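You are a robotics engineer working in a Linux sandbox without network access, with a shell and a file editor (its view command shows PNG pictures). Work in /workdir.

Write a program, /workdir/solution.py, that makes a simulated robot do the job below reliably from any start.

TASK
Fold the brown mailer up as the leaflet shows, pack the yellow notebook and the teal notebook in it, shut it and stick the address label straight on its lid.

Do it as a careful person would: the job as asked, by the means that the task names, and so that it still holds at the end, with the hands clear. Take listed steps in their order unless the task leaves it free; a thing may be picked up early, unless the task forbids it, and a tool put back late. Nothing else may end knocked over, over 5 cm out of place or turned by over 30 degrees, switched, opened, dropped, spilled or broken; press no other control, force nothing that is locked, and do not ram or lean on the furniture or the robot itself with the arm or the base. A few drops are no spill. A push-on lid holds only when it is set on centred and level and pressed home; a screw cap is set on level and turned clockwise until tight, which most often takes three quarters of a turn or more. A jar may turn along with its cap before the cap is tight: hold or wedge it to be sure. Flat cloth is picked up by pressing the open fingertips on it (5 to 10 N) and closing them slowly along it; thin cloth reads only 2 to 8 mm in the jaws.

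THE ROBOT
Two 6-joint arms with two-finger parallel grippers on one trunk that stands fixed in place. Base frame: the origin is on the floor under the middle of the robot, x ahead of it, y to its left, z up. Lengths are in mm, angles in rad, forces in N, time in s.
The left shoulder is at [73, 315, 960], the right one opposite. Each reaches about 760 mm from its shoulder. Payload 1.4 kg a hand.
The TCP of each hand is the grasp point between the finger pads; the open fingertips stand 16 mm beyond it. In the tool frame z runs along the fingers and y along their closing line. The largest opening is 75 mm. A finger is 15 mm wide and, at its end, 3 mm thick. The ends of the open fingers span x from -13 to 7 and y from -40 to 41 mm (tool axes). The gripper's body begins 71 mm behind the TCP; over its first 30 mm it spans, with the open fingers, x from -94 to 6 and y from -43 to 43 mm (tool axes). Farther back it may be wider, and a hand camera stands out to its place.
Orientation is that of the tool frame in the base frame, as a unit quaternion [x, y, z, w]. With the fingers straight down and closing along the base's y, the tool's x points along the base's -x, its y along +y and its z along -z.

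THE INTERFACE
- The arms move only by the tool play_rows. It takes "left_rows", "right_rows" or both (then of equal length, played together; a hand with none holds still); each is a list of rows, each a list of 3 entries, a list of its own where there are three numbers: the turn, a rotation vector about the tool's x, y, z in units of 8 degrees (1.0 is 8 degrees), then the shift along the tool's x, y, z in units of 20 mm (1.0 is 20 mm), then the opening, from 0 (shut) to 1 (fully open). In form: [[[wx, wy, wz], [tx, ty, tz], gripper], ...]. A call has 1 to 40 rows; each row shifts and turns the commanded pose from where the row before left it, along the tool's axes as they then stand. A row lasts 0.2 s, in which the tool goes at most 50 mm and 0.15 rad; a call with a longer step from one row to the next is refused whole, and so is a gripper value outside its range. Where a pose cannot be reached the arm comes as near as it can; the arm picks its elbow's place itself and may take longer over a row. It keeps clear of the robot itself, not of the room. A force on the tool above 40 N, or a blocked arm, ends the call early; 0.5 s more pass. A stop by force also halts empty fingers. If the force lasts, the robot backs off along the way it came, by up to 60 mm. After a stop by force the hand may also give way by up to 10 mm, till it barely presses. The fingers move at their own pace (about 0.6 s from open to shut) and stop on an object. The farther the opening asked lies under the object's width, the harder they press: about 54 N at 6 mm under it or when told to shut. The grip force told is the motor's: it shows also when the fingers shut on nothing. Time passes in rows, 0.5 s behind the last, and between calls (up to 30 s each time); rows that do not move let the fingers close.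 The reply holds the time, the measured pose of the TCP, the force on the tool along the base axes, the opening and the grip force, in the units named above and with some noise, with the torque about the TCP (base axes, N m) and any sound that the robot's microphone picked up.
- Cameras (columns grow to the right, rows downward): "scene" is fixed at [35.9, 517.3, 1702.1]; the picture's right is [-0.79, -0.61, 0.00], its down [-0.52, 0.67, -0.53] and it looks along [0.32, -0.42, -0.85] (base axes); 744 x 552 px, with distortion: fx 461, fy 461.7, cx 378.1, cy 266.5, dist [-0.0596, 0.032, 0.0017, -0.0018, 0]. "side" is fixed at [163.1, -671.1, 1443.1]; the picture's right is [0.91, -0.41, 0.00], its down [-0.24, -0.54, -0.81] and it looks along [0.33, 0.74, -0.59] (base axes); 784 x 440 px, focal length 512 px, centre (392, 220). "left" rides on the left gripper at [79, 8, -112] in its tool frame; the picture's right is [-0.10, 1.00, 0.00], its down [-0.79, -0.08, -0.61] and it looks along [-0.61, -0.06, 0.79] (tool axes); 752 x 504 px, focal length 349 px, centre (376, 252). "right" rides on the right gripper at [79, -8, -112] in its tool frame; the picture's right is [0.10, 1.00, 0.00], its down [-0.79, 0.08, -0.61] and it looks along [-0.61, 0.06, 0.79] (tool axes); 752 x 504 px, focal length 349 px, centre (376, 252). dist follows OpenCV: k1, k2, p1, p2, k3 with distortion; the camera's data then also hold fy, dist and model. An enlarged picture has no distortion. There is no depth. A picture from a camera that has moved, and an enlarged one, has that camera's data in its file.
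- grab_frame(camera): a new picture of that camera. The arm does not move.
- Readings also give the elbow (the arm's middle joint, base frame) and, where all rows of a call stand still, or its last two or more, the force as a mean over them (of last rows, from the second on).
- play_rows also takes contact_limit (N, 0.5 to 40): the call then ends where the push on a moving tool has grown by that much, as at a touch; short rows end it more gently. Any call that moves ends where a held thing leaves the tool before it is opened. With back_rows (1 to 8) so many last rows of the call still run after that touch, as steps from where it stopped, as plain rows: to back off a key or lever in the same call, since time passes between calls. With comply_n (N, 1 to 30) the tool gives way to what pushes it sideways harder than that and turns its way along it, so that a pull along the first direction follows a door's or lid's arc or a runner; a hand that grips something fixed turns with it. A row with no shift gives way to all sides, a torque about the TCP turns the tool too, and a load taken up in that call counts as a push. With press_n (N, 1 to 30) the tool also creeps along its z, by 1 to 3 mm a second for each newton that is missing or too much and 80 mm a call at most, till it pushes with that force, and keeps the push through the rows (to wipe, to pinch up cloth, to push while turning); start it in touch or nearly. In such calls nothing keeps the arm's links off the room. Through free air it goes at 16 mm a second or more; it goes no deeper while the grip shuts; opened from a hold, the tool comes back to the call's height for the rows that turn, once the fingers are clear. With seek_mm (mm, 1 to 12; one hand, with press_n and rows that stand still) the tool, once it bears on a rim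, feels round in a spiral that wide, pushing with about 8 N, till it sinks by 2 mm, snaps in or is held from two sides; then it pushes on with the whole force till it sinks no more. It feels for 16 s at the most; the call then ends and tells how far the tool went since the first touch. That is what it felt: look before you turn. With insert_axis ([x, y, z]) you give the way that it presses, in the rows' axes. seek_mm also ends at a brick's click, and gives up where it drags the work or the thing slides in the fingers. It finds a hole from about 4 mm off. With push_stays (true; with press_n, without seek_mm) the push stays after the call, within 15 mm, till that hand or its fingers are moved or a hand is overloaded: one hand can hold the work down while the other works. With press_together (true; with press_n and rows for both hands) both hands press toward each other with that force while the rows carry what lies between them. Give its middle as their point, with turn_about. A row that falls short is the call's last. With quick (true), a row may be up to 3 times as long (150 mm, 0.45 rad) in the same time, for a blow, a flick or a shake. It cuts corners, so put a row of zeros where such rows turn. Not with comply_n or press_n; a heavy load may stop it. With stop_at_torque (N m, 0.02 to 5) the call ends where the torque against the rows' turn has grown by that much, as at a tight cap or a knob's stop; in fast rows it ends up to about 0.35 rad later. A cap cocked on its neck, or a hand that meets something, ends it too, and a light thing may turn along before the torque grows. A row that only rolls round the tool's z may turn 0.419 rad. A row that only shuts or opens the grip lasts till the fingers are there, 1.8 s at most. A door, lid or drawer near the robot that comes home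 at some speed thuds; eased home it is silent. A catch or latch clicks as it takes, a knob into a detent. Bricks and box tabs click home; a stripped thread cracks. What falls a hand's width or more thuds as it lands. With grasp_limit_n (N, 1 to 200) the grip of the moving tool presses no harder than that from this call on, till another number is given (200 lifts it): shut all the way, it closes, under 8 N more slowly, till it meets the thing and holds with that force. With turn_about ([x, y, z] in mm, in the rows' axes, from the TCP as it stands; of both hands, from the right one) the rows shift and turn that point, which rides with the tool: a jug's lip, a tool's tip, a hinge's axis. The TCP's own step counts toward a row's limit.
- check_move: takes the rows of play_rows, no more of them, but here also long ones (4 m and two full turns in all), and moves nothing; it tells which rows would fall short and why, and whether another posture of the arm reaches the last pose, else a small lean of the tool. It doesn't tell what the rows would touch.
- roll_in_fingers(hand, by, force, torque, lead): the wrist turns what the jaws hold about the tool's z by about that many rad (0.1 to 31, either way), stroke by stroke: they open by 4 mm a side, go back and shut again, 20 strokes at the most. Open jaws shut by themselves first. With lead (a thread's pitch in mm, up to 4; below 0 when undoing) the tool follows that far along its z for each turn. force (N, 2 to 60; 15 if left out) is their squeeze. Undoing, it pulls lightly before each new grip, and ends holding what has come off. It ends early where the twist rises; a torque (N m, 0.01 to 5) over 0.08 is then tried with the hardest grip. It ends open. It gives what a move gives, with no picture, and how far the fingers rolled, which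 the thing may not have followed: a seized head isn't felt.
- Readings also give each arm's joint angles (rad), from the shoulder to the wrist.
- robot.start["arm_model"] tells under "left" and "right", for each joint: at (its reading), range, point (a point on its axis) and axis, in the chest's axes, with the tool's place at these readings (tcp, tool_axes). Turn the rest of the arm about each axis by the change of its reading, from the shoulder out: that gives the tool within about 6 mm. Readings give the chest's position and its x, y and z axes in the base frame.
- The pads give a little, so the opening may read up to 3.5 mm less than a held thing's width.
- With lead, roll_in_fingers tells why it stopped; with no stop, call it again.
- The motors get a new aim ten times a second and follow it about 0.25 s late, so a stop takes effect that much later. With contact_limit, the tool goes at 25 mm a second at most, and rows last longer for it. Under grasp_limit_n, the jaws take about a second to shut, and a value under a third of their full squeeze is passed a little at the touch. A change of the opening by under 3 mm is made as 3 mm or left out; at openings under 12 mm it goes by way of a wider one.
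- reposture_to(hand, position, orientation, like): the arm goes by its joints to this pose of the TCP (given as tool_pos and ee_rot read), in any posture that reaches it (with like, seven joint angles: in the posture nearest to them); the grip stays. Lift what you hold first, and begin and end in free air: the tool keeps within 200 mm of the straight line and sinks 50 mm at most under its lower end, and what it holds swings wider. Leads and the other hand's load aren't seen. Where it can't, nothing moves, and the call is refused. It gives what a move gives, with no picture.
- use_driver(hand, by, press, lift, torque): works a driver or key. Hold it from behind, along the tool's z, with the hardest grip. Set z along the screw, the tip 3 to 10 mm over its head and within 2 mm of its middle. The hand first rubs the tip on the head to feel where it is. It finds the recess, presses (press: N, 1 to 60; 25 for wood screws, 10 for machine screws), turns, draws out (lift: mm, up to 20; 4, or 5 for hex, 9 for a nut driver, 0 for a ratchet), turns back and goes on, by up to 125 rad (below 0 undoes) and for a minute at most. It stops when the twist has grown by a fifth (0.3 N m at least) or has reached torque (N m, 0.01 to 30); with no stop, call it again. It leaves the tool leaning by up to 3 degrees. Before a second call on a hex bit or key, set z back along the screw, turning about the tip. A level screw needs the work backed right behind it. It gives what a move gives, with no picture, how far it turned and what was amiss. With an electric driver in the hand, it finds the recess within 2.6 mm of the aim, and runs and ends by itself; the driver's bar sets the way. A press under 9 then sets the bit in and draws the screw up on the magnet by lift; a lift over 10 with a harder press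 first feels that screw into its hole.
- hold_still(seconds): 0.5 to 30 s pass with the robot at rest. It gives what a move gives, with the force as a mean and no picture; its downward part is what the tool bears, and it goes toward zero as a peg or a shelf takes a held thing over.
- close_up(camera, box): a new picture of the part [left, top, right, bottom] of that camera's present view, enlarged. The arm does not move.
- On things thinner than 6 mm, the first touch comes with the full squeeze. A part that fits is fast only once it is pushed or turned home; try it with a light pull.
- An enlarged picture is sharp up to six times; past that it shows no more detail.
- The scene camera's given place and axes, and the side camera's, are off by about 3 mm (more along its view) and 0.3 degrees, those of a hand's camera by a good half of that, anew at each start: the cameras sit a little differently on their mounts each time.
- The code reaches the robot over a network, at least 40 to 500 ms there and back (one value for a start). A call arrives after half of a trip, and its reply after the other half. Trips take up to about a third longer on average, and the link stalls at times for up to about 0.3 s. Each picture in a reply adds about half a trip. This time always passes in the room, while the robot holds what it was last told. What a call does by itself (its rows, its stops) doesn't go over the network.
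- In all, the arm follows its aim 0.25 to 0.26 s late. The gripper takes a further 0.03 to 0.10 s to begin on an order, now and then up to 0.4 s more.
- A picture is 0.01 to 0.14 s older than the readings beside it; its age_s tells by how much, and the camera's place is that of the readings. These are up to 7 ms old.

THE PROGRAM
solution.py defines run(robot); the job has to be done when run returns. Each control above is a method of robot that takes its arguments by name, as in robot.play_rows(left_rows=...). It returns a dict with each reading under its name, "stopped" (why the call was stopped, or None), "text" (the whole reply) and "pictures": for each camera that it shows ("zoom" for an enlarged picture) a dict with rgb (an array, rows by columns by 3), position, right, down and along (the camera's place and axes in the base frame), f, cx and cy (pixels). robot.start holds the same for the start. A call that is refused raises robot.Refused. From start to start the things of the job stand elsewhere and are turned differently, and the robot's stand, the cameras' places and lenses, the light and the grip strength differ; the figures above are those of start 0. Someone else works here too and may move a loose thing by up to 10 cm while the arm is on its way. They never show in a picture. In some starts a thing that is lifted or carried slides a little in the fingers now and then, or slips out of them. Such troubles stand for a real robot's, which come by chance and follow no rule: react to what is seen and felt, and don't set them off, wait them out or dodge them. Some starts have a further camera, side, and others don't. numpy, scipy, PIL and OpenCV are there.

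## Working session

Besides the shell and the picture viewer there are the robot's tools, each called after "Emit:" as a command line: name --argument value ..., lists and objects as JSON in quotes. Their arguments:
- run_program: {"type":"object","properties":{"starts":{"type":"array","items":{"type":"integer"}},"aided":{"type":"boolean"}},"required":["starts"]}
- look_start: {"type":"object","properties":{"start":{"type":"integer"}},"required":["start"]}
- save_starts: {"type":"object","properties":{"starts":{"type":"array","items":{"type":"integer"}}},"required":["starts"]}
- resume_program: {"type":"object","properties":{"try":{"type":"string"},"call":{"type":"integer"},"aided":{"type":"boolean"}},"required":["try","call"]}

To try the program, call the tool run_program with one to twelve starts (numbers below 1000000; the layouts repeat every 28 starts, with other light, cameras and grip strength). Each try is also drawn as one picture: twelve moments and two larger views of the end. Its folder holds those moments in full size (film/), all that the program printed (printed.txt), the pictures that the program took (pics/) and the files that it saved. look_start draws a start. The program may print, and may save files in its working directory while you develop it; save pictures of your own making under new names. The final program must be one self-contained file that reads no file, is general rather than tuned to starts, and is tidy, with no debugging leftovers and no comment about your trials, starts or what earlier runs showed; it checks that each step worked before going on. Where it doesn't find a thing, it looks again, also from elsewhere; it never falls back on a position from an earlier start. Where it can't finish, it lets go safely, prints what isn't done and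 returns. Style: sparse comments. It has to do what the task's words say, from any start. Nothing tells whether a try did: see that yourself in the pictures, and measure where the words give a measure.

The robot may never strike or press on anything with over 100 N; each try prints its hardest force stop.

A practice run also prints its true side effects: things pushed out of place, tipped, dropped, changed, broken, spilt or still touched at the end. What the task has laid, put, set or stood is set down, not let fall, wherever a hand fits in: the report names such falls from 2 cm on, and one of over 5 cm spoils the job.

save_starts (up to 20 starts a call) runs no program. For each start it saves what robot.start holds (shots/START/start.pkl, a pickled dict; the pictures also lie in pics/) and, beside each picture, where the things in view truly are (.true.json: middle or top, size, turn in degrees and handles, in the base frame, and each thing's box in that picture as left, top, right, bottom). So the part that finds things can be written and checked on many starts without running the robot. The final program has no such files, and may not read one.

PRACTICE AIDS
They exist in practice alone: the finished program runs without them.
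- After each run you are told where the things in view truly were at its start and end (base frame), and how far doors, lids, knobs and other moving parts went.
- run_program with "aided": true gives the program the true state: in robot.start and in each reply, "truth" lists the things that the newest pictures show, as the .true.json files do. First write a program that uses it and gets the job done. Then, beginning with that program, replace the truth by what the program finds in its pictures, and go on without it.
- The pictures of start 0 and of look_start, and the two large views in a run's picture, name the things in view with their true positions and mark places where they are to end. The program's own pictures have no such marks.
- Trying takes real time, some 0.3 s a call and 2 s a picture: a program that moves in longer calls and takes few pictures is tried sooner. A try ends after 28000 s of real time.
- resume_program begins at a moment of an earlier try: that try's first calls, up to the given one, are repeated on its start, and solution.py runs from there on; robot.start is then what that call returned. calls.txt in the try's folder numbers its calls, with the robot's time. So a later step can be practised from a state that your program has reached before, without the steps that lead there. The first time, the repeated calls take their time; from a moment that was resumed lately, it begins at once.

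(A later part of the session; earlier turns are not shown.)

Emit:
run_program --starts '[0]' --aided true

```text
start 0: the program ran to its end; ended at 2 s after 8 calls; force stops 0; side effects: none; picture: runs/003_start0/film.png
truly, at the start (base frame, mm): brown mailer middle [456.0, 115.0, 761.0], turned -112.0 degrees; yellow notebook middle [471.0, 447.0, 815.0], turned 0.0 degrees; brown mailer inside top [459.0, 114.0, 763.0], turned -112.0 degrees; teal notebook middle [454.0, 394.0, 815.0], turned 0.0 degrees; address label middle [429.0, -273.0, 835.0], turned -84.0 degrees; brown mailer right front ear middle [331.0, 34.0, 761.0], turned to -0.0 degrees (shut 90.0, open 0.0); brown mailer right inner wall middle [389.0, -49.0, 761.0], turned to 0.0 degrees (shut 90.0, open 0.0); brown mailer right wall top middle [399.0, -24.0, 761.0], turned to 0.0 degrees (shut 90.0, open 0.0); brown mailer right outer wall middle [409.0, 2.0, 761.0], turned to 0.0 degrees (shut 90.0, open 0.0); brown mailer front wall middle [376.0, 148.0, 761.0], turned to 0.0 degrees (shut 90.0, open 0.0); brown mailer right back ear middle [489.0, -30.0, 761.0], turned to 0.0 degrees (shut 90.0, open 0.0); sample holder middle [463.0, 421.0, 776.0], turned -107.0 degrees; brown mailer back wall middle [536.0, 83.0, 761.0], turned to -0.0 degrees (shut 90.0, open 0.0); label feeder middle [469.0, -269.0, 797.0], turned -84.0 degrees; brown mailer right lid wing middle [578.0, -47.0, 761.0], turned to 0.0 degrees (shut 90.0, open 0.0); brown mailer left front ear middle [423.0, 261.0, 761.0], turned to -0.0 degrees (shut 90.0, open 0.0)
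truly, at the end (base frame, mm): brown mailer middle [456.0, 115.0, 761.0], turned -112.0 degrees; yellow notebook middle [471.0, 447.0, 815.0], turned 0.0 degrees; brown mailer inside top [459.0, 114.0, 763.0], turned -112.0 degrees; teal notebook middle [454.0, 394.0, 815.0], turned 0.0 degrees; address label middle [429.0, -273.0, 835.0], turned -84.0 degrees; brown mailer right front ear middle [331.0, 34.0, 761.0], turned to -0.0 degrees (shut 90.0, open 0.0); brown mailer right inner wall middle [389.0, -49.0, 761.0], turned to 0.0 degrees (shut 90.0, open 0.0); brown mailer right wall top middle [399.0, -24.0, 761.0], turned to 0.0 degrees (shut 90.0, open 0.0); brown mailer right outer wall middle [409.0, 2.0, 761.0], turned to 0.0 degrees (shut 90.0, open 0.0); brown mailer front wall middle [376.0, 148.0, 761.0], turned to 0.0 degrees (shut 90.0, open 0.0); brown mailer right back ear middle [489.0, -30.0, 761.0], turned to 0.0 degrees (shut 90.0, open 0.0); sample holder middle [463.0, 421.0, 776.0], turned -107.0 degrees; brown mailer back wall middle [536.0, 83.0, 761.0], turned to -0.0 degrees (shut 90.0, open 0.0); label feeder middle [469.0, -269.0, 797.0], turned -84.0 degrees; brown mailer right lid wing middle [578.0, -47.0, 761.0], turned to 0.0 degrees (shut 90.0, open 0.0); brown mailer left front ear middle [423.0, 261.0, 761.0], turned to -0.0 degrees (shut 90.0, open 0.0)
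truly, parts that move: brown mailer right front ear turns from 90 (shut) to 0 (open) degrees: -0 at the start, -0 to -0 on the way, -0 at the end; brown mailer right inner wall turns from 90 (shut) to 0 (open) degrees: 0 at the start, 0 to 0 on the way, 0 at the end; brown mailer right wall top turns from 90 (shut) to 0 (open) degrees: 0 at the start, 0 to 0 on the way, 0 at the end; brown mailer right outer wall turns from 90 (shut) to 0 (open) degrees: 0 at the start, 0 to 0 on the way, 0 at the end; brown mailer front wall turns from 90 (shut) to 0 (open) degrees: 0 at the start, 0 to 0 on the way, 0 at the end; brown mailer right back ear turns from 90 (shut) to 0 (open) degrees: 0 at the start, 0 to 0 on the way, 0 at the end; brown mailer back wall turns from 90 (shut) to 0 (open) degrees: -0 at the start, -0 to -0 on the way, -0 at the end; brown mailer right lid wing turns from 90 (shut) to 0 (open) degrees: 0 at the start, 0 to 0 on the way, 0 at the end
.0, 114.0, 763.0], 'size': [152.0, 98.0], 'yaw': -112.0}
{'name': 'teal notebook', 'centre': [454.0, 394.0, 815.0], 'size': [94.0, 146.0, 7.0], 'yaw': 0.0, 'tilt': 90, 'foot_top_z': [768.0, 862.0]}
{'name': 'address label', 'centre': [429.0, -273.0, 835.0], 'size': [60.0, 85.0, 0.0], 'yaw': -84.0, 'tilt': 0, 'foot_top_z': [834.0, 836.0]}
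{'name': 'brown mailer right front ear', 'centre': [331.0, 34.0, 761.0], 'handles': [[326.0, 11.0, 761.0]], 'moves': 'turns', 'axis': [-0.93, 0.38, 0.0], 'pivot': [339.0, 60.0, 761.0], 'now': -0.0, 'shut_open': [90.0, 0.0]}
{'name': 'brown mailer right inner wall', 'centre': [389.0, -49.0, 761.0], 'handles': [[383.0, -63.0, 761.0]], 'moves': 'turns', 'axis': [-0.93, 0.38, 0.0], 'pivot': [398.0, -27.0, 761.0], 'now': 0.0, 'shut_open': [90.0, 0.0]}
{'name': 'brown mailer right wall top', 'centre': [399.0, -24.0, 761.0], 'moves': 'turns', 'axis': [-0.93, 0.38, 0.0], 'pivot': [401.0, -20.0, 761.0], 'now': 0.0, 'shut_open': [90.0, 0.0]}
{'name': 'brown mailer right outer wall', 'centre': [409.0, 2.0, 761.0], 'moves': 'turns', 'axis': [-0.93, 0.38, 0.0], 'pivot': [419.0, 24.0, 761.0], 'now': 0.0, 'shut_open': [90.0, 0.0]}
{'name': 'brown mailer front wall', 'centre': [376.0, 148.0, 761.0], 'moves': 'turns', 'axis': [0.38, 0.93, 0.0], 'pivot': [398.0, 139.0, 761.0], 'now': 0.0, 'shut_open': [90.0, 0.0]}
{'name': 'brown mailer right back ear', 'centre': [489.0, -30.0, 761.0], 'handles': [[476.0, -50.0, 761.0]], 'moves': 'turns', 'axis': [-0.93, 0.38, 0.0], 'pivot': [501.0, -6.0, 761.0], 'now': 0.0, 'shut_open': [90.0, 0.0]}
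{'name': 'sample holder', 'centre': [463.0, 421.0, 776.0], 'size': [104.0, 120.0, 33.0], 'yaw': -107.0, 'tilt': 0, 'foot_top_z': [760.0, 793.0]}
{'name': 'brown mailer back wall', 'centre': [536.0, 83.0, 761.0], 'moves': 'turns', 'axis': [-0.38, -0.93, 0.0], 'pivot': [514.0, 92.0, 761.0], 'now': -0.0, 'shut_open': [90.0, 0.0]}
{'name': 'label feeder', 'centre': [469.0, -269.0, 797.0], 'size': [120.0, 118.0, 75.0], 'yaw': -84.0, 'tilt': 0, 'foot_top_z': [760.0, 835.0]}
{'name': 'brown mailer right lid wing', 'centre': [578.0, -47.0, 761.0], 'handles': [[586.0, -65.0, 761.0]], 'moves': 'turns', 'axis': [-0.93, 0.38, 0.0], 'pivot': [580.0, -29.0, 761.0], 'now': 0.0, 'shut_open': [90.0, 0.0]}
{'name': 'brown mailer left front ear', 'centre': [423.0, 261.0, 761.0], 'handles': [[435.0, 280.0, 761.0]], 'moves': 'turns', 'axis': [0.93, -0.38, 0.0], 'pivot': [410.0, 236.0, 761.0], 'now': -0.0, 'shut_open': [90.0, 0.0]}
```

```bash
cd /workdir; ls runs/003_start0 runs/003_start0/*; head -c 1500 runs/003_start0/printed.txt; cat runs/003_start0/calls.txt
```

```text
runs/003_start0/calls.txt
runs/003_start0/film.png
runs/003_start0/printed.txt
runs/003_start0/solution.py

runs/003_start0:
calls.txt
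film
film.png
pics
printed.txt
solution.py

runs/003_start0/film:
00_0s.png
01_0s.png
02_0s.png
03_0s.png
04_0s.png
05_0s.png
06_2s.png
07_2s.png
08_2s.png
09_2s.png
10_2s.png
11_2s.png

runs/003_start0/pics:
000_left.json
000_left.png
000_right.json
000_right.png
000_scene.json
000_scene.png
000_side.json
000_side.png
001_zoom.json
001_zoom.png
002_zoom.json
002_zoom.png
003_zoom.json
003_zoom.png
004_zoom.json
004_zoom.png
005_zoom.json
005_zoom.png
006_zoom.json
006_zoom.png
007_zoom.json
007_zoom.png
008_zoom.json
008_zoom.png
a {'position': array([  35.9,  517.3, 1702.1]), 'right': array([-0.7905, -0.6125,  0.    ]), 'down': array([-0.5196,  0.6705, -0.5296]), 'along': array([ 0.3244, -0.4187, -0.8482]), 'f': 1104.8, 'cx': 836.9, 'cy': 482.9, 'age_s': 0.022, 'rgb': (552, 744, 3)} None
2.40 times; it has an f, cx and cy of its own
b {'position': array([ 163.1, -671.1, 1443.1]), 'right': array([ 0.9125, -0.4091,  0.    ]), 'down': array([-0.2419, -0.5395, -0.8065]), 'along': array([ 0.3299,  0.7359, -0.5912]), 'f': 1154.1, 'cx': 103.2, 'cy': 383.6, 'age_s': 0.025, 'rgb': (440, 784, 3)} None
2.26 times; it has an f, cx and cy of its own
b {'position': array([ 163.1, -671.1, 1443.1]), 'right': array([ 0.9125, -0.4091,  0.    ]), 'down': array([-0.2419, -0.5395, -0.8065]), 'along': array([ 0.3299,  0.7359, -0.5912]), 'f': 2368.9, 'cx': 19.2, 'cy': 787.4, 'age_s': 0.043, 'rgb': (440, 784, 3)} None
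4.63 times; it has an f, cx and cy of its own
b {'position': array([ 163.1, -671.1, 1443.1]), 'right': array([ 0.9125, -0.4091,  0.    ]), 'down': array([-0.2419, -0.5395, -0.8065]), 'along': array([ 0.3299,  0.7359, -0.5912]), 'f': 2250.5, 'cx': -347.2, 'cy': 616.0, 'age_s': 0.037, 'rgb': (440, 784, 3)} None
4.40 times; it has an f, cx and cy of its own
b {'position': array([ 163.1, -671.1, 1443.1]), 'right': array([ 0.9125, -0.4091,  0.    ]), 'down': array([-0.2419, -0.5395, -0.8065]), 'along': array([ 0.3299,  0.7359, -0.5912]), 'f': 2045.9, 'cx': 50.0, 'cy': 360.0, 'age_s': 0.032, 'rgb': (440, 784, 3)} No1 0.1 s close_up
2 0.4 s close_up
3 0.6 s close_up
4 0.9 s close_up
5 1.1 s close_up
6 1.4 s close_up
7 1.6 s close_up
8 1.9 s close_up
```

View /workdir/runs/003_start0/pics/001_zoom.png

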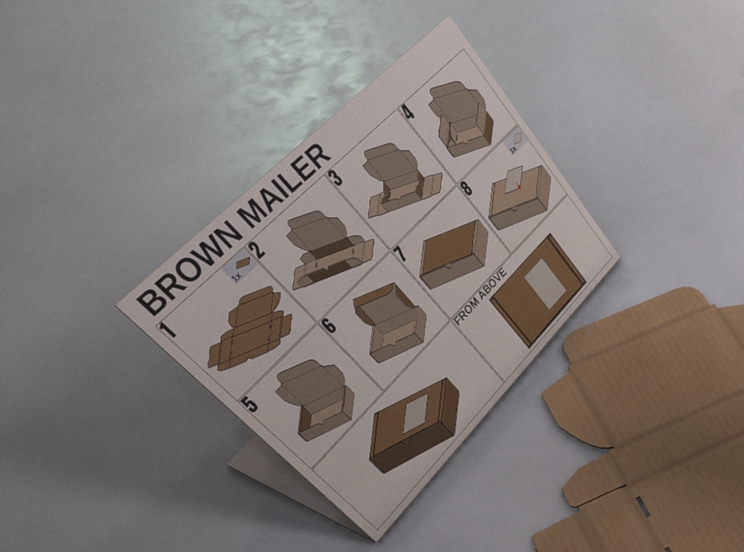

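```bash
cd /workdir/runs/003_start0/pics; python3 -c "
import cv2,numpy as np
I=[cv2.imread(f'00{i}_zoom.png') for i in range(2,8)]
cv2.imwrite('/workdir/v/a.jpg',np.vstack([np.hstack(I[0:2]),np.hstack(I[2:4]),np.hstack(I[4:6])]))"
```

```text
(no output)
```

View /workdir/v/a.jpg

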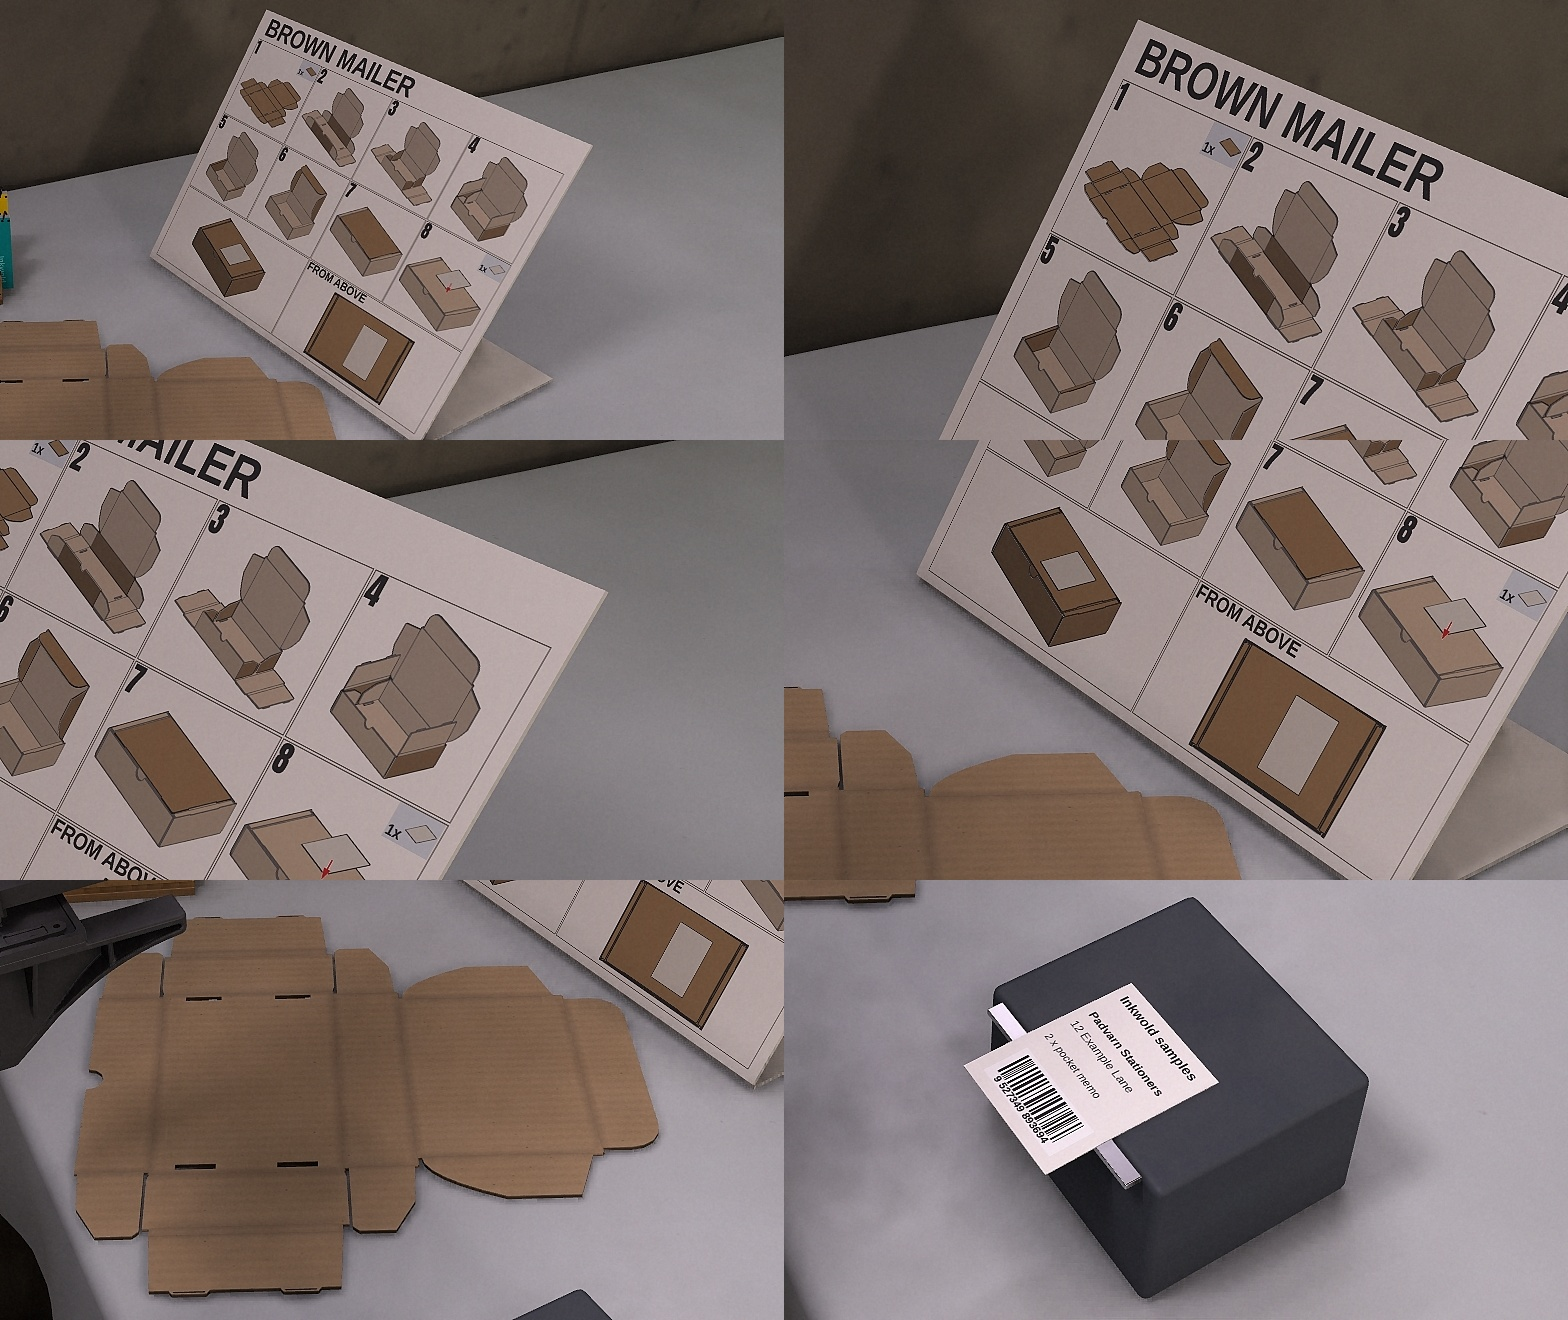

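```bash
cd /workdir; cat > geo0.py <<'E'
import json,glob,numpy as np
from collections import defaultdict
D=defaultdict(list)
for n in range(28):
    th={}
    for f in glob.glob(f'shots/{n}/pics/*.true.json'):
        for t in json.load(open(f))['things']: th[t['name']]=t
    m=th['brown mailer']; c=np.array(m['centre']); a=np.radians(m['yaw'])
    R=np.array([[np.cos(a),-np.sin(a),0],[np.sin(a),np.cos(a),0],[0,0,1]])
    for k,t in th.items():
        if k.startswith('brown mailer '):
            if 'pivot' in t:
                D[k].append(np.r_[R.T@(t['centre']-c),R.T@(t['pivot']-c),R.T@np.array(t['axis']),R.T@(t.get('handles',[c])[0]-c),t['shut_open'],t['now']])
            else: D[k].append(R.T@(t['top']-c))
    if n>=20:
        print(n,[(k,t.get('centre'),t.get('yaw')) for k,t in th.items() if k in('brown mailer','teal notebook','yellow notebook','address label','sample holder')])
    others=[k for k in th if not k.startswith('brown mailer') and k not in ('teal notebook','yellow notebook','address label','sample holder','label feeder')]
    if others: print(n,others)
np.set_printoptions(precision=1,suppress=True,linewidth=200)
for k,v in D.items(): print(k,len(v),np.mean(v,0),np.std(v,0).max())
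E
python3 geo0.py
```

```text
20 [('brown mailer', [528.0, -68.0, 761.0], 47.0), ('yellow notebook', [546.0, 218.0, 815.0], 0.0), ('teal notebook', [564.0, 165.0, 815.0], 0.0), ('address label', [490.0, -404.0, 835.0], -121.0)]
21 [('brown mailer', [340.0, -13.0, 761.0], -104.0), ('yellow notebook', [358.0, 367.0, 815.0], 180.0), ('teal notebook', [385.0, 318.0, 815.0], 180.0), ('address label', [489.0, -255.0, 835.0], -76.0), ('sample holder', [371.0, 343.0, 776.0], -61.0)]
22 [('brown mailer', [450.0, 13.0, 761.0], -83.0), ('yellow notebook', [465.0, 356.0, 815.0], -180.0), ('teal notebook', [451.0, 302.0, 815.0], -180.0), ('address label', [583.0, -292.0, 835.0], -88.0), ('sample holder', [458.0, 329.0, 776.0], -105.0)]
23 [('brown mailer', [513.0, -113.0, 761.0], 36.0), ('yellow notebook', [529.0, 329.0, 815.0], 0.0), ('teal notebook', [545.0, 275.0, 815.0], 0.0), ('address label', [463.0, -406.0, 835.0], -109.0), ('sample holder', [537.0, 302.0, 776.0], -74.0)]
24 [('brown mailer', [386.0, 0.0, 761.0], -80.0), ('yellow notebook', [586.0, 341.0, 815.0], 0.0), ('teal notebook', [586.0, 285.0, 815.0], 0.0), ('address label', [519.0, -202.0, 835.0], -87.0)]
25 [('brown mailer', [410.0, -5.0, 761.0], -52.0), ('yellow notebook', [384.0, 397.0, 815.0], 180.0), ('teal notebook', [353.0, 350.0, 815.0], 180.0), ('address label', [520.0, -297.0, 835.0], -118.0), ('sample holder', [369.0, 373.0, 776.0], -123.0)]
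26 [('brown mailer', [468.0, -71.0, 761.0], -39.0), ('yellow notebook', [450.0, 269.0, 815.0], 0.0), ('teal notebook', [471.0, 218.0, 815.0], 0.0), ('address label', [381.0, -324.0, 835.0], -61.0), ('sample holder', [461.0, 244.0, 776.0], -67.0)]
27 [('brown mailer', [442.0, -94.0, 761.0], 66.0), ('yellow notebook', [582.0, 235.0, 815.0], 180.0), ('teal notebook', [589.0, 180.0, 815.0], 180.0), ('address label', [461.0, -432.0, 835.0], -128.0)]
brown mailer inside 28 [-0.1  4.   2. ] 0.4841620554683698
brown mailer right front ear 22 [122.2 -85.3   0.   94.8 -87.2   0.    0.   -1.    0.  145.4 -81.1   0.   90.    0.    0. ] 0.8909021781483815
brown mailer right inner wall 18 [176.6  -0.    0.  153.    0.    0.    0.   -1.    0.  192.3  -0.2   0.   90.    0.    0. ] 1.173015467006298
brown mailer right wall top 18 [149.8  -0.    0.  146.2  -0.    0.    0.   -1.    0.    0.    0.    0.   90.    0.    0. ] 0.8981961787922368
brown mailer right outer wall 20 [122.3  -0.1   0.   98.2   0.    0.    0.   -1.    0.    0.    0.    0.   90.    0.    0. ] 0.8595217892270279
brown mailer front wall 22 [ -0.1 -86.4   0.   -0.2 -62.5   0.   -1.   -0.    0.    0.    0.    0.   90.    0.    0. ] 0.5504202079281313
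brown mailer right back ear 15 [122.2  85.2   0.   94.9  87.3   0.   -0.   -1.    0.  145.4  81.2   0.   90.    0.    0. ] 0.8495107748905679
brown mailer back wall 18 [-0.2 86.6  0.  -0.2 62.4  0.   1.   0.   0.   0.   0.   0.  90.   0.   0. ] 0.5739014376099657
brown mailer right lid wing 14 [104.  173.9   0.   86.8 169.8   0.    0.   -1.    0.  117.9 188.5   0.   90.    0.    0. ] 1.2115048163028956
brown mailer left front ear 21 [-122.4  -85.4    0.   -94.9  -87.4    0.    -0.     1.     0.  -145.3  -81.4    0.    90.     0.     0. ] 0.7207890660454603
brown mailer left back ear 16 [-122.8   84.8    0.   -95.4   86.9    0.    -0.     1.     0.  -145.8   80.8    0.1   90.     0.     0. ] 0.7099838559936952
brown mailer tuck flap 10 [ -0.7 252.8   0.   -0.9 232.    0.    1.    0.    0.   -1.  265.2   0.   90.    0.    0. ] 1.3460282976251068
brown mailer left lid wing 12 [-105.3  173.5    0.   -87.8  169.1    0.    -0.     1.     0.  -118.8  187.7    0.    90.     0.     0. ] 0.752913209916858
brown mailer left inner wall 18 [-176.8   -0.4    0.  -153.1   -0.2    0.    -0.     1.     0.  -192.4   -0.4    0.    90.     0.     0. ] 0.8359344850812113
brown mailer left wall top 19 [-149.8   -0.1    0.  -146.3   -0.2    0.    -0.     1.     0.     0.     0.     0.    90.     0.     0. ] 0.8783994056720349
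brown mailer left outer wall 20 [-122.6   -0.2    0.1  -98.3   -0.1    0.1   -0.     1.     0.     0.     0.     0.    90.     0.     0. ] 0.7327896804240135
brown mailer lid 12 [ -0.6 171.4   0.   -0.4 110.5   0.    1.    0.    0.    0.    0.    0.   90.    0.    0. ] 0.7881999035988865
```

View /workdir/runs/003_start0/film.png

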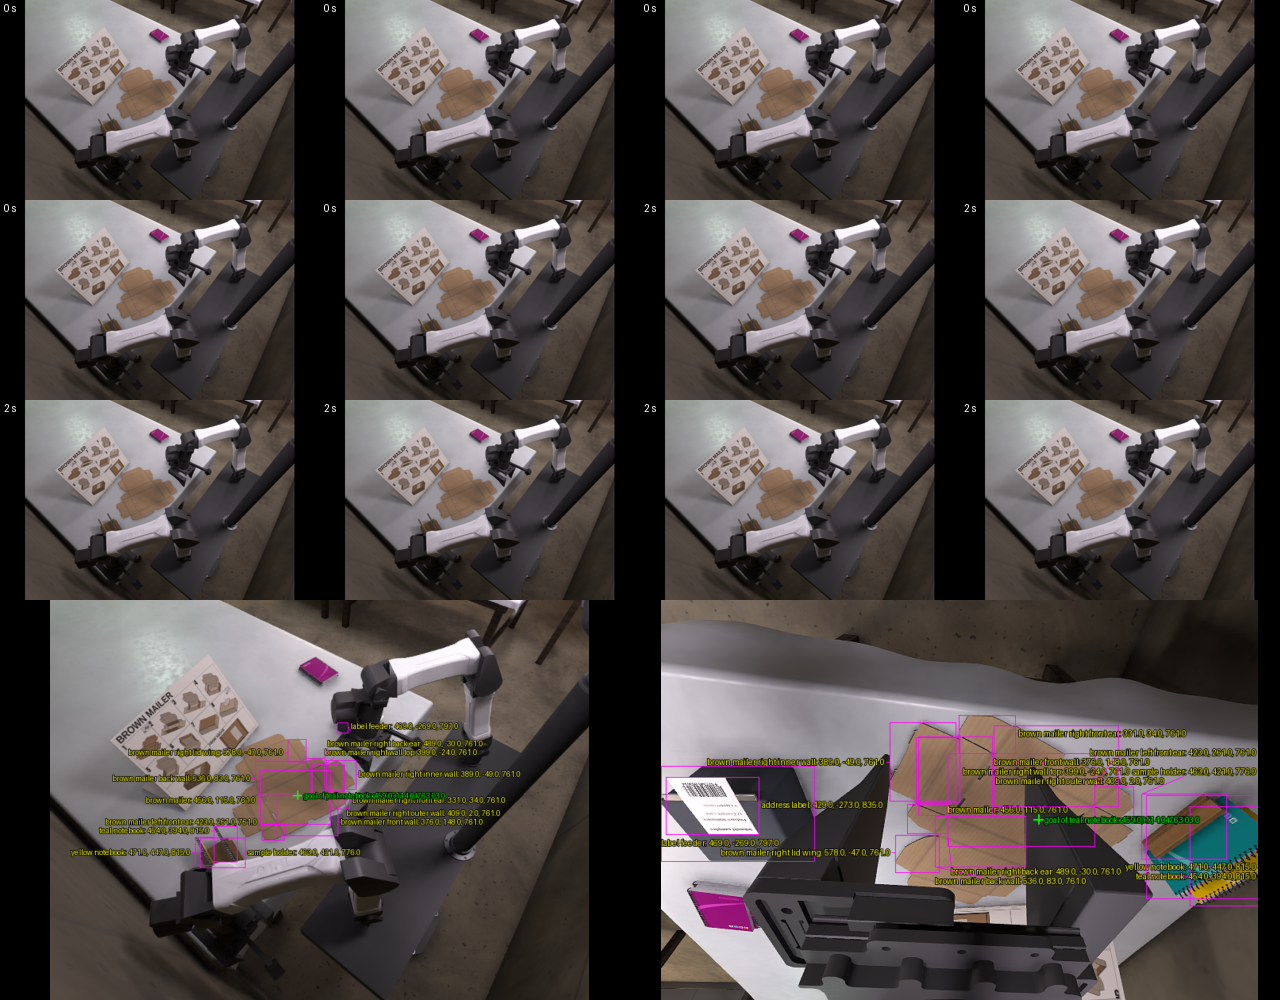

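```bash
cd /workdir; cat > ut.py <<'E'
import json,glob,pickle,numpy as np,cv2
np.set_printoptions(precision=1,suppress=True,linewidth=200)
def loadpic(path):
    p=json.load(open(path[:-4]+'.json'))
    p={k:(np.array(v,float) if isinstance(v,list) else v) for k,v in p.items()}
    p['rgb']=cv2.imread(path)[:,:,::-1].copy()
    return p
def start(n): return pickle.load(open(f'/workdir/shots/{n}/start.pkl','rb'))
def truth(n):
    th={}
    for f in glob.glob(f'/workdir/shots/{n}/pics/*.true.json'):
        for t in json.load(open(f))['things']: th[t['name']]=t
    return th
def project(p,X):
    X=np.asarray(X,float)-p['position']
    z=X@p['along']; x=X@p['right']/z; y=X@p['down']/z
    if 'dist' in p:
        k1,k2,p1,p2,k3=p['dist']; r2=x*x+y*y; g=1+k1*r2+k2*r2*r2+k3*r2**3
        x,y=x*g+2*p1*x*y+p2*(r2+2*x*x), y*g+p1*(r2+2*y*y)+2*p2*x*y
    uv=np.stack([p['f']*x+p['cx'],p.get('fy',p['f'])*y+p['cy']],-1)
    uv[z<=0]=-1e4
    return uv
def ortho(p,o,ex,ey,w,h):
    u,v=np.meshgrid(np.arange(w),np.arange(h))
    X=np.array(o)+u[...,None]*np.array(ex)+v[...,None]*np.array(ey)
    uv=project(p,X).astype(np.float32)
    return cv2.remap(p['rgb'],uv[...,0],uv[...,1],cv2.INTER_CUBIC)
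def save(n,im): cv2.imwrite('/workdir/v/'+n,np.ascontiguousarray(im[:,:,::-1]))
def grid(ims,c):
    ims=list(ims)
    while len(ims)%c: ims.append(ims[0]*0)
    return np.vstack([np.hstack(ims[i:i+c]) for i in range(0,len(ims),c)])
E
python3 -c "
from ut import *
ims=[]
for n in range(28):
    s=start(n); p=s['pictures']['scene']
    im=ortho(p,[1000,750,760],[0,-4,0],[-4,0,0],375,240)
    cv2.putText(im,str(n),(5,20),0,.7,(255,255,0),2)
    for x in range(200,1000,200): cv2.line(im,(0,(1000-x)//4),(8,(1000-x)//4),(255,0,0))
    for y in range(-600,700,200): cv2.line(im,((750-y)//4,232),((750-y)//4,240),(255,0,0))
    ims.append(im)
    print(n,list(s['pictures']),p['position'],p['rgb'].shape,p['f'],'dist' in p,'|',s['pictures']['side']['position'] if 'side' in s['pictures'] else None,s['left_tool_pos'],s['right_tool_pos'],s['pictures']['left']['f'],s['pictures']['left']['rgb'].shape,'dist' in s['pictures']['left'],s['chest position'])
save('lay.jpg',grid(ims,5))
"
```

```text
0 ['scene', 'right', 'left', 'side'] [  35.9  517.3 1702.1] (552, 744, 3) 461.0 True | [ 163.1 -671.1 1443.1] [200.7, 525.4, 975.1] [269.0, -26.1, 975.2] 348.9 (504, 752, 3) False [0.2, -0.0, 959.9]
1 ['scene', 'right', 'left', 'side'] [ 484.1 -744.5 1602.5] (552, 744, 3) 589.1 True | [  442.7 -1512.4  1829.4] [309.9, 123.3, 975.5] [299.9, -144.9, 974.9] 348.9 (504, 752, 3) False [0.1, -0.1, 960.0]
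2 ['scene', 'right', 'left', 'side'] [ 487.  -898.7 1525.3] (552, 744, 3) 598.6 True | [   94.  -1071.4  2321. ] [309.3, 126.6, 975.3] [301.2, -143.1, 999.7] 348.9 (504, 752, 3) False [-0.1, -0.2, 960.0]
3 ['scene', 'right', 'left', 'side'] [1147.6  251.8 1493.9] (552, 744, 3) 660.4 True | [ 221.4 -826.2 1569.2] [307.4, 132.7, 975.2] [302.7, -141.4, 975.4] 348.9 (504, 752, 3) False [-0.0, -0.0, 959.8]
4 ['scene', 'right', 'left', 'side'] [1404.6  351.5 1641.9] (552, 744, 3) 706.7 True | [ -167.4 -1295.4  1862.6] [317.4, 235.0, 975.2] [317.4, -104.2, 975.2] 348.9 (504, 752, 3) False [-0.0, -0.0, 960.1]
5 ['scene', 'right', 'left', 'side'] [1037.4 -317.8 1687.3] (552, 744, 3) 549.9 True | [ 203.2 -481.1 1687.3] [295.2, 155.7, 975.6] [303.2, -139.0, 975.0] 348.9 (504, 752, 3) False [-0.0, 0.3, 960.0]
6 ['scene', 'right', 'left', 'side'] [1174.    35.3 1500.1] (552, 744, 3) 633.8 True | [-388.5 -652.5 1704.7] [269.2, 289.8, 1007.8] [272.0, -13.4, 975.2] 348.9 (504, 752, 3) False [-0.0, -0.0, 960.1]
7 ['scene', 'right', 'left', 'side'] [1064.6 -407.8 1423.4] (552, 744, 3) 611.1 True | [ -179.  -1000.8  1307. ] [317.1, 272.8, 975.1] [270.2, -46.6, 975.0] 348.9 (504, 752, 3) False [-0.2, 0.1, 960.2]
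8 ['scene', 'right', 'left', 'side'] [ 435.5 -649.2 1485.9] (552, 744, 3) 579.3 True | [1222.3  369.9 1485.9] [197.8, 520.8, 974.2] [272.0, 2.9, 975.0] 348.9 (504, 752, 3) False [-0.1, -0.0, 959.8]
9 ['scene', 'right', 'left', 'side'] [1318.1  338.6 1460.1] (552, 744, 3) 627.8 True | [ -89.9 -437.8 1577.3] [201.8, 513.2, 1018.0] [300.4, -395.3, 974.0] 348.9 (504, 752, 3) False [-0.2, -0.0, 960.0]
10 ['scene', 'right', 'left', 'side'] [ 481.4 -665.1 1409.9] (552, 744, 3) 582.9 True | [   11.  -1284.3  1784.6] [252.3, 345.1, 975.6] [269.8, 44.3, 975.0] 348.9 (504, 752, 3) False [-0.0, 0.2, 959.9]
11 ['scene', 'right', 'left', 'side'] [1229.  -136.4 1430.2] (552, 744, 3) 600.5 True | [ -490.1 -1028.8  1814.9] [308.0, 437.3, 975.0] [268.3, 46.5, 975.2] 348.9 (504, 752, 3) False [-0.0, -0.1, 960.0]
12 ['scene', 'right', 'left', 'side'] [ 894.8 -588.7 1602. ] (552, 744, 3) 596.9 True | [ 132.7 -662.2 1602. ] [254.2, 96.2, 1018.0] [310.1, -122.4, 975.4] 348.9 (504, 752, 3) False [-0.1, -0.1, 959.9]
13 ['scene', 'right', 'left', 'side'] [ 383.1 -796.9 1537.8] (552, 744, 3) 536.6 True | [1063.8 -458.4 1537.8] [269.0, 50.8, 975.7] [234.3, -491.2, 1001.9] 348.9 (504, 752, 3) False [0.0, 0.2, 959.9]
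14 ['scene', 'right', 'left', 'side'] [1017.1 -221.  1680.9] (552, 744, 3) 616.0 True | [  86.6 -626.2 1953.3] [223.1, 506.6, 974.6] [269.2, -49.2, 975.2] 348.9 (504, 752, 3) False [0.1, 0.0, 959.9]
15 ['scene', 'right', 'left', 'side'] [ 564.3 -785.8 1383.4] (552, 744, 3) 595.3 True | [  111.4 -1397.1  1764.1] [343.7, 193.9, 975.1] [313.4, -107.3, 975.2] 348.9 (504, 752, 3) False [-0.0, -0.0, 960.0]
16 ['scene', 'right', 'left', 'side'] [1203.9  166.4 1461.3] (552, 744, 3) 691.6 True | [ 165.6  -19.7 1822.1] [312.9, 239.1, 974.5] [264.8, -68.1, 975.2] 348.9 (504, 752, 3) False [0.0, 0.1, 960.0]
17 ['scene', 'right', 'left', 'side'] [1222.8   85.2 1494.7] (552, 744, 3) 620.6 True | [ 114.8 -869.2 1706. ] [306.8, 293.7, 1017.7] [269.7, -44.7, 975.0] 348.9 (504, 752, 3) False [-0.0, 0.2, 959.9]
18 ['scene', 'right', 'left', 'side'] [ 252.7 -585.5 1530. ] (552, 744, 3) 546.6 True | [   82.7 -1283.4  1807.1] [316.3, 423.2, 975.2] [272.6, 18.2, 974.8] 348.9 (504, 752, 3) False [0.1, -0.1, 960.0]
19 ['scene', 'right', 'left', 'side'] [ 168.1 -730.3 1435.2] (552, 744, 3) 648.0 True | [1051.4  157.4 1531.2] [311.5, 242.8, 974.8] [271.8, -6.4, 975.2] 348.9 (504, 752, 3) False [-0.2, -0.0, 960.1]
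20 ['scene', 'right', 'left', 'side'] [ 347.7 -769.1 1553.5] (552, 744, 3) 559.1 True | [1217.1 -307.  1553.5] [256.5, 96.1, 1023.7] [293.9, -156.4, 998.1] 348.9 (504, 752, 3) False [0.1, 0.0, 959.7]
21 ['scene', 'right', 'left', 'side'] [ 843.4  340.8 1618.1] (552, 744, 3) 610.5 True | [ 198.2 -992.9 1535.9] [292.0, 161.7, 975.6] [258.1, -86.3, 1024.1] 348.9 (504, 752, 3) False [-0.1, -0.1, 959.8]
22 ['scene', 'right', 'left', 'side'] [ 491.  -503.4 1637.1] (552, 744, 3) 504.1 True | [1126.8   -6.3 1558.4] [343.1, 195.6, 974.9] [264.2, -69.8, 974.6] 348.9 (504, 752, 3) False [0.0, -0.0, 960.0]
23 ['scene', 'right', 'left', 'side'] [   62.4 -1075.4  1649. ] (552, 744, 3) 706.7 True | [ 517.3 -633.1 1734.7] [303.5, 137.9, 975.2] [256.5, -92.9, 1009.6] 348.9 (504, 752, 3) False [-0.0, -0.0, 960.1]
24 ['scene', 'right', 'left', 'side'] [1136.6  144.6 1357.1] (552, 744, 3) 567.5 True | [ 115.6 -618.3 1143.7] [344.3, 262.7, 973.8] [318.1, -97.2, 975.2] 348.9 (504, 752, 3) False [-0.2, 0.2, 959.9]
25 ['scene', 'right', 'left', 'side'] [  -6.9 -446.9 1661.5] (552, 744, 3) 610.4 True | [ 763.6 -748.2 1426.3] [282.0, 181.1, 1017.1] [286.3, -424.1, 973.8] 348.9 (504, 752, 3) False [0.0, 0.2, 960.0]
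26 ['scene', 'right', 'left', 'side'] [1152.9  -25.6 1547.5] (552, 744, 3) 566.6 True | [ 288.7   78.7 1820.1] [318.5, 96.7, 975.6] [316.8, -107.4, 975.0] 348.9 (504, 752, 3) False [0.0, 0.0, 959.8]
27 ['scene', 'right', 'left', 'side'] [ 137.  -767.2 1463.2] (552, 744, 3) 558.2 True | [ 933.4 -646.4 1463.2] [263.6, 70.6, 975.7] [305.8, -140.8, 977.6] 348.9 (504, 752, 3) False [-0.0, -0.0, 959.9]
```

View /workdir/v/lay.jpg

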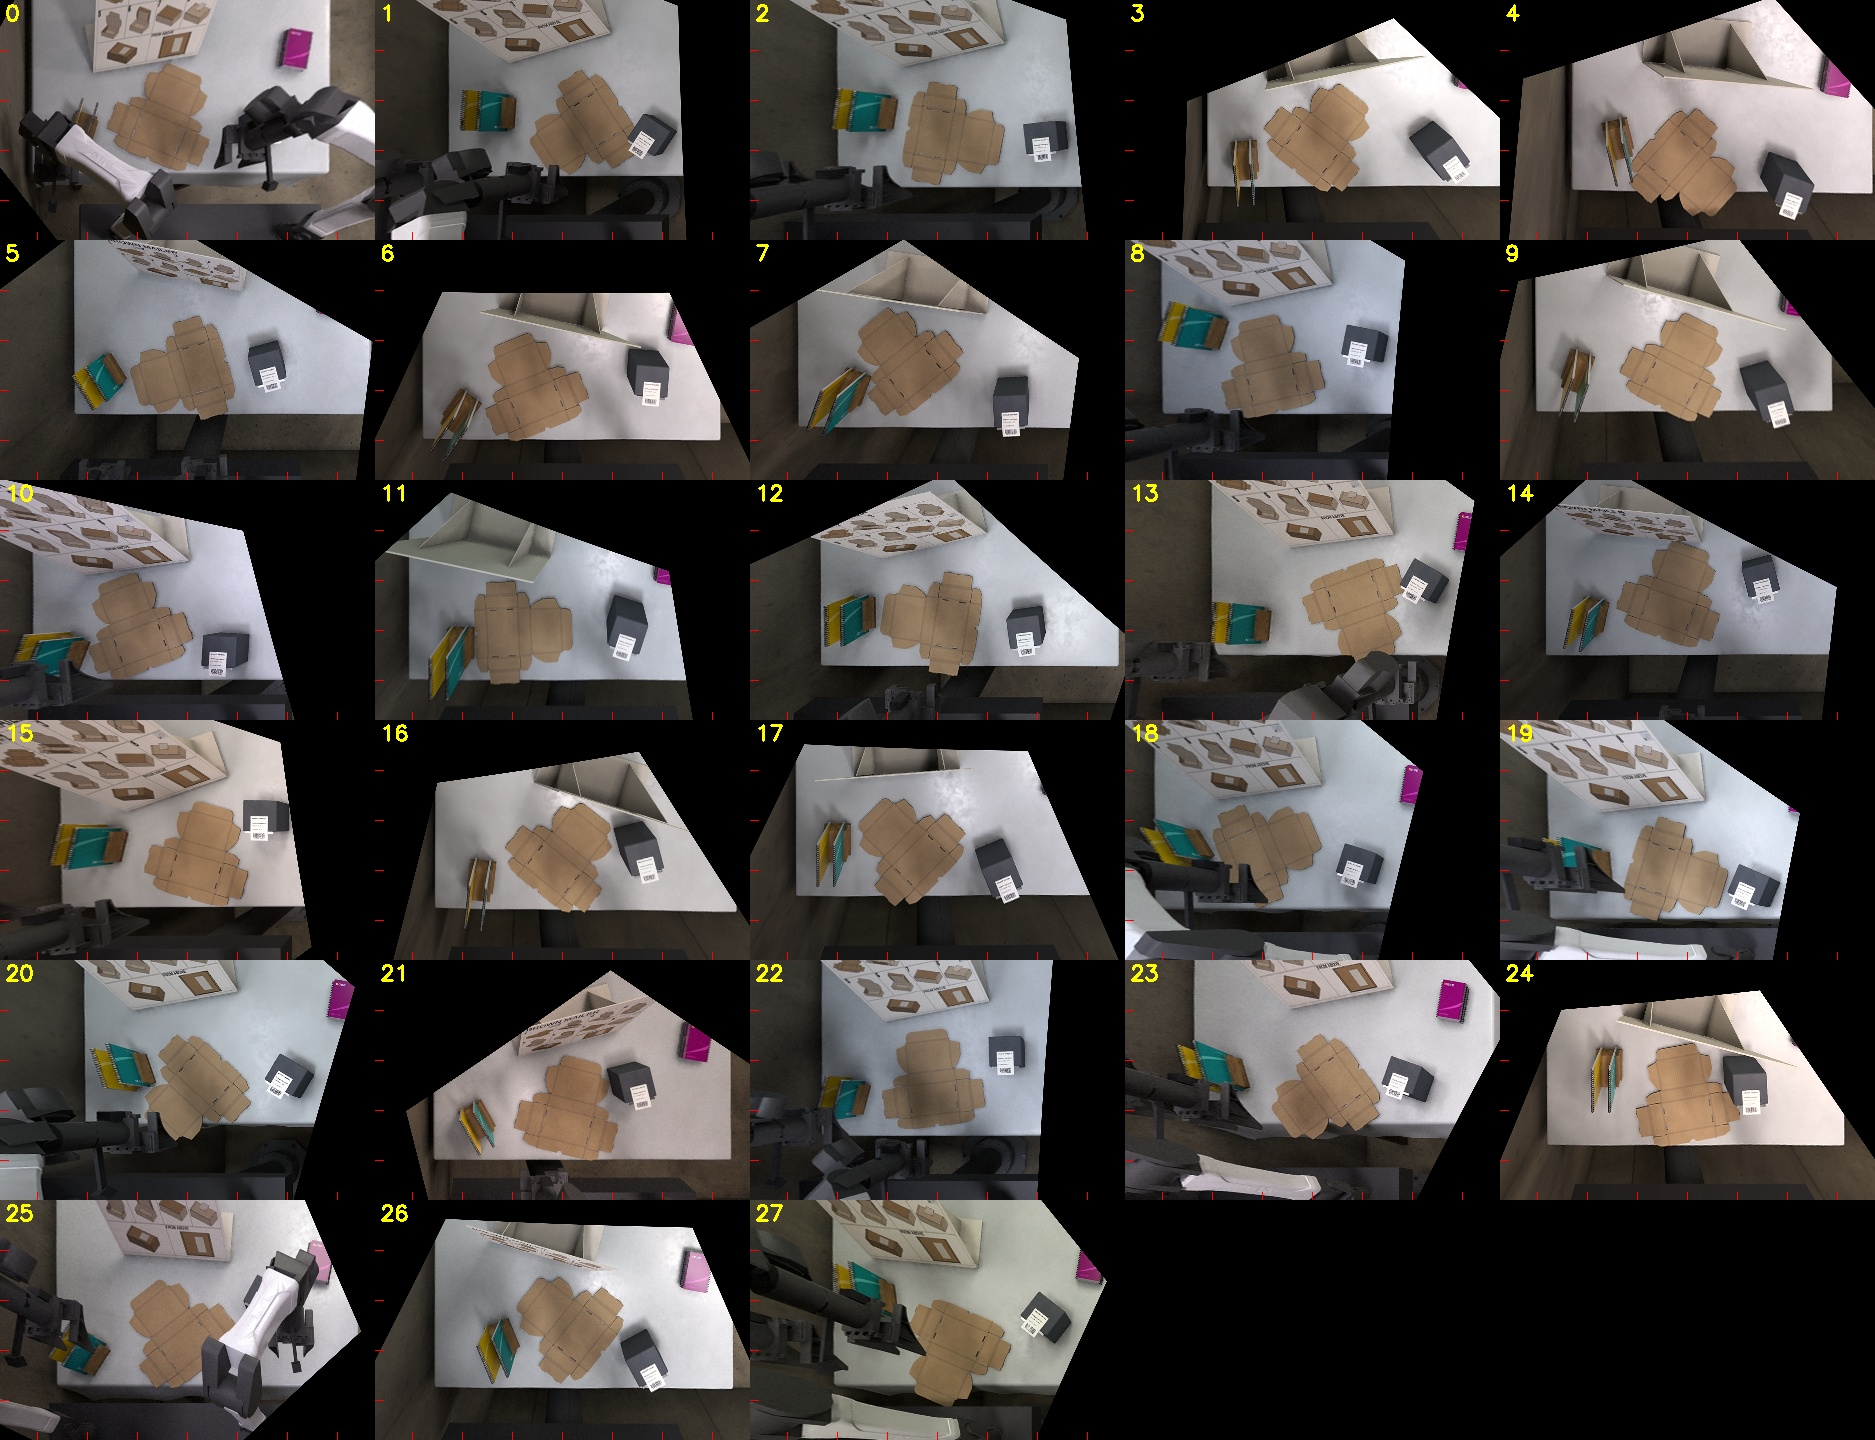

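```bash
cd /workdir; python3 -c "
from ut import *
p=loadpic('runs/003_start0/pics/008_zoom.png')
a=np.radians(-112); ex=np.array([np.cos(a),np.sin(a),0]); ey=np.array([-np.sin(a),np.cos(a),0]); c=np.array([456,115,763.])
s=1/3
for nm,p in (('b1',p),('b2',loadpic('runs/003_start0/pics/006_zoom.png'))):
  im=ortho(p,c-220*ex+290*ey,ex*s,-ey*s,1320,1260)
  im=np.clip(im.astype(float)*1.5,0,255).astype(np.uint8)
  for x in range(-200,201,20):
    u=int((x+220)/s); cv2.line(im,(u,0),(u,12),(255,0,0)); cv2.putText(im,str(x),(u-14,26),0,.4,(255,0,0))
  for y in range(-120,290,20):
    v=int((290-y)/s); cv2.line(im,(0,v),(12,v),(255,0,0)); cv2.putText(im,str(y),(14,v+4),0,.4,(255,0,0))
  save(nm+'.jpg',im)
"
```

```text
(no output)
```

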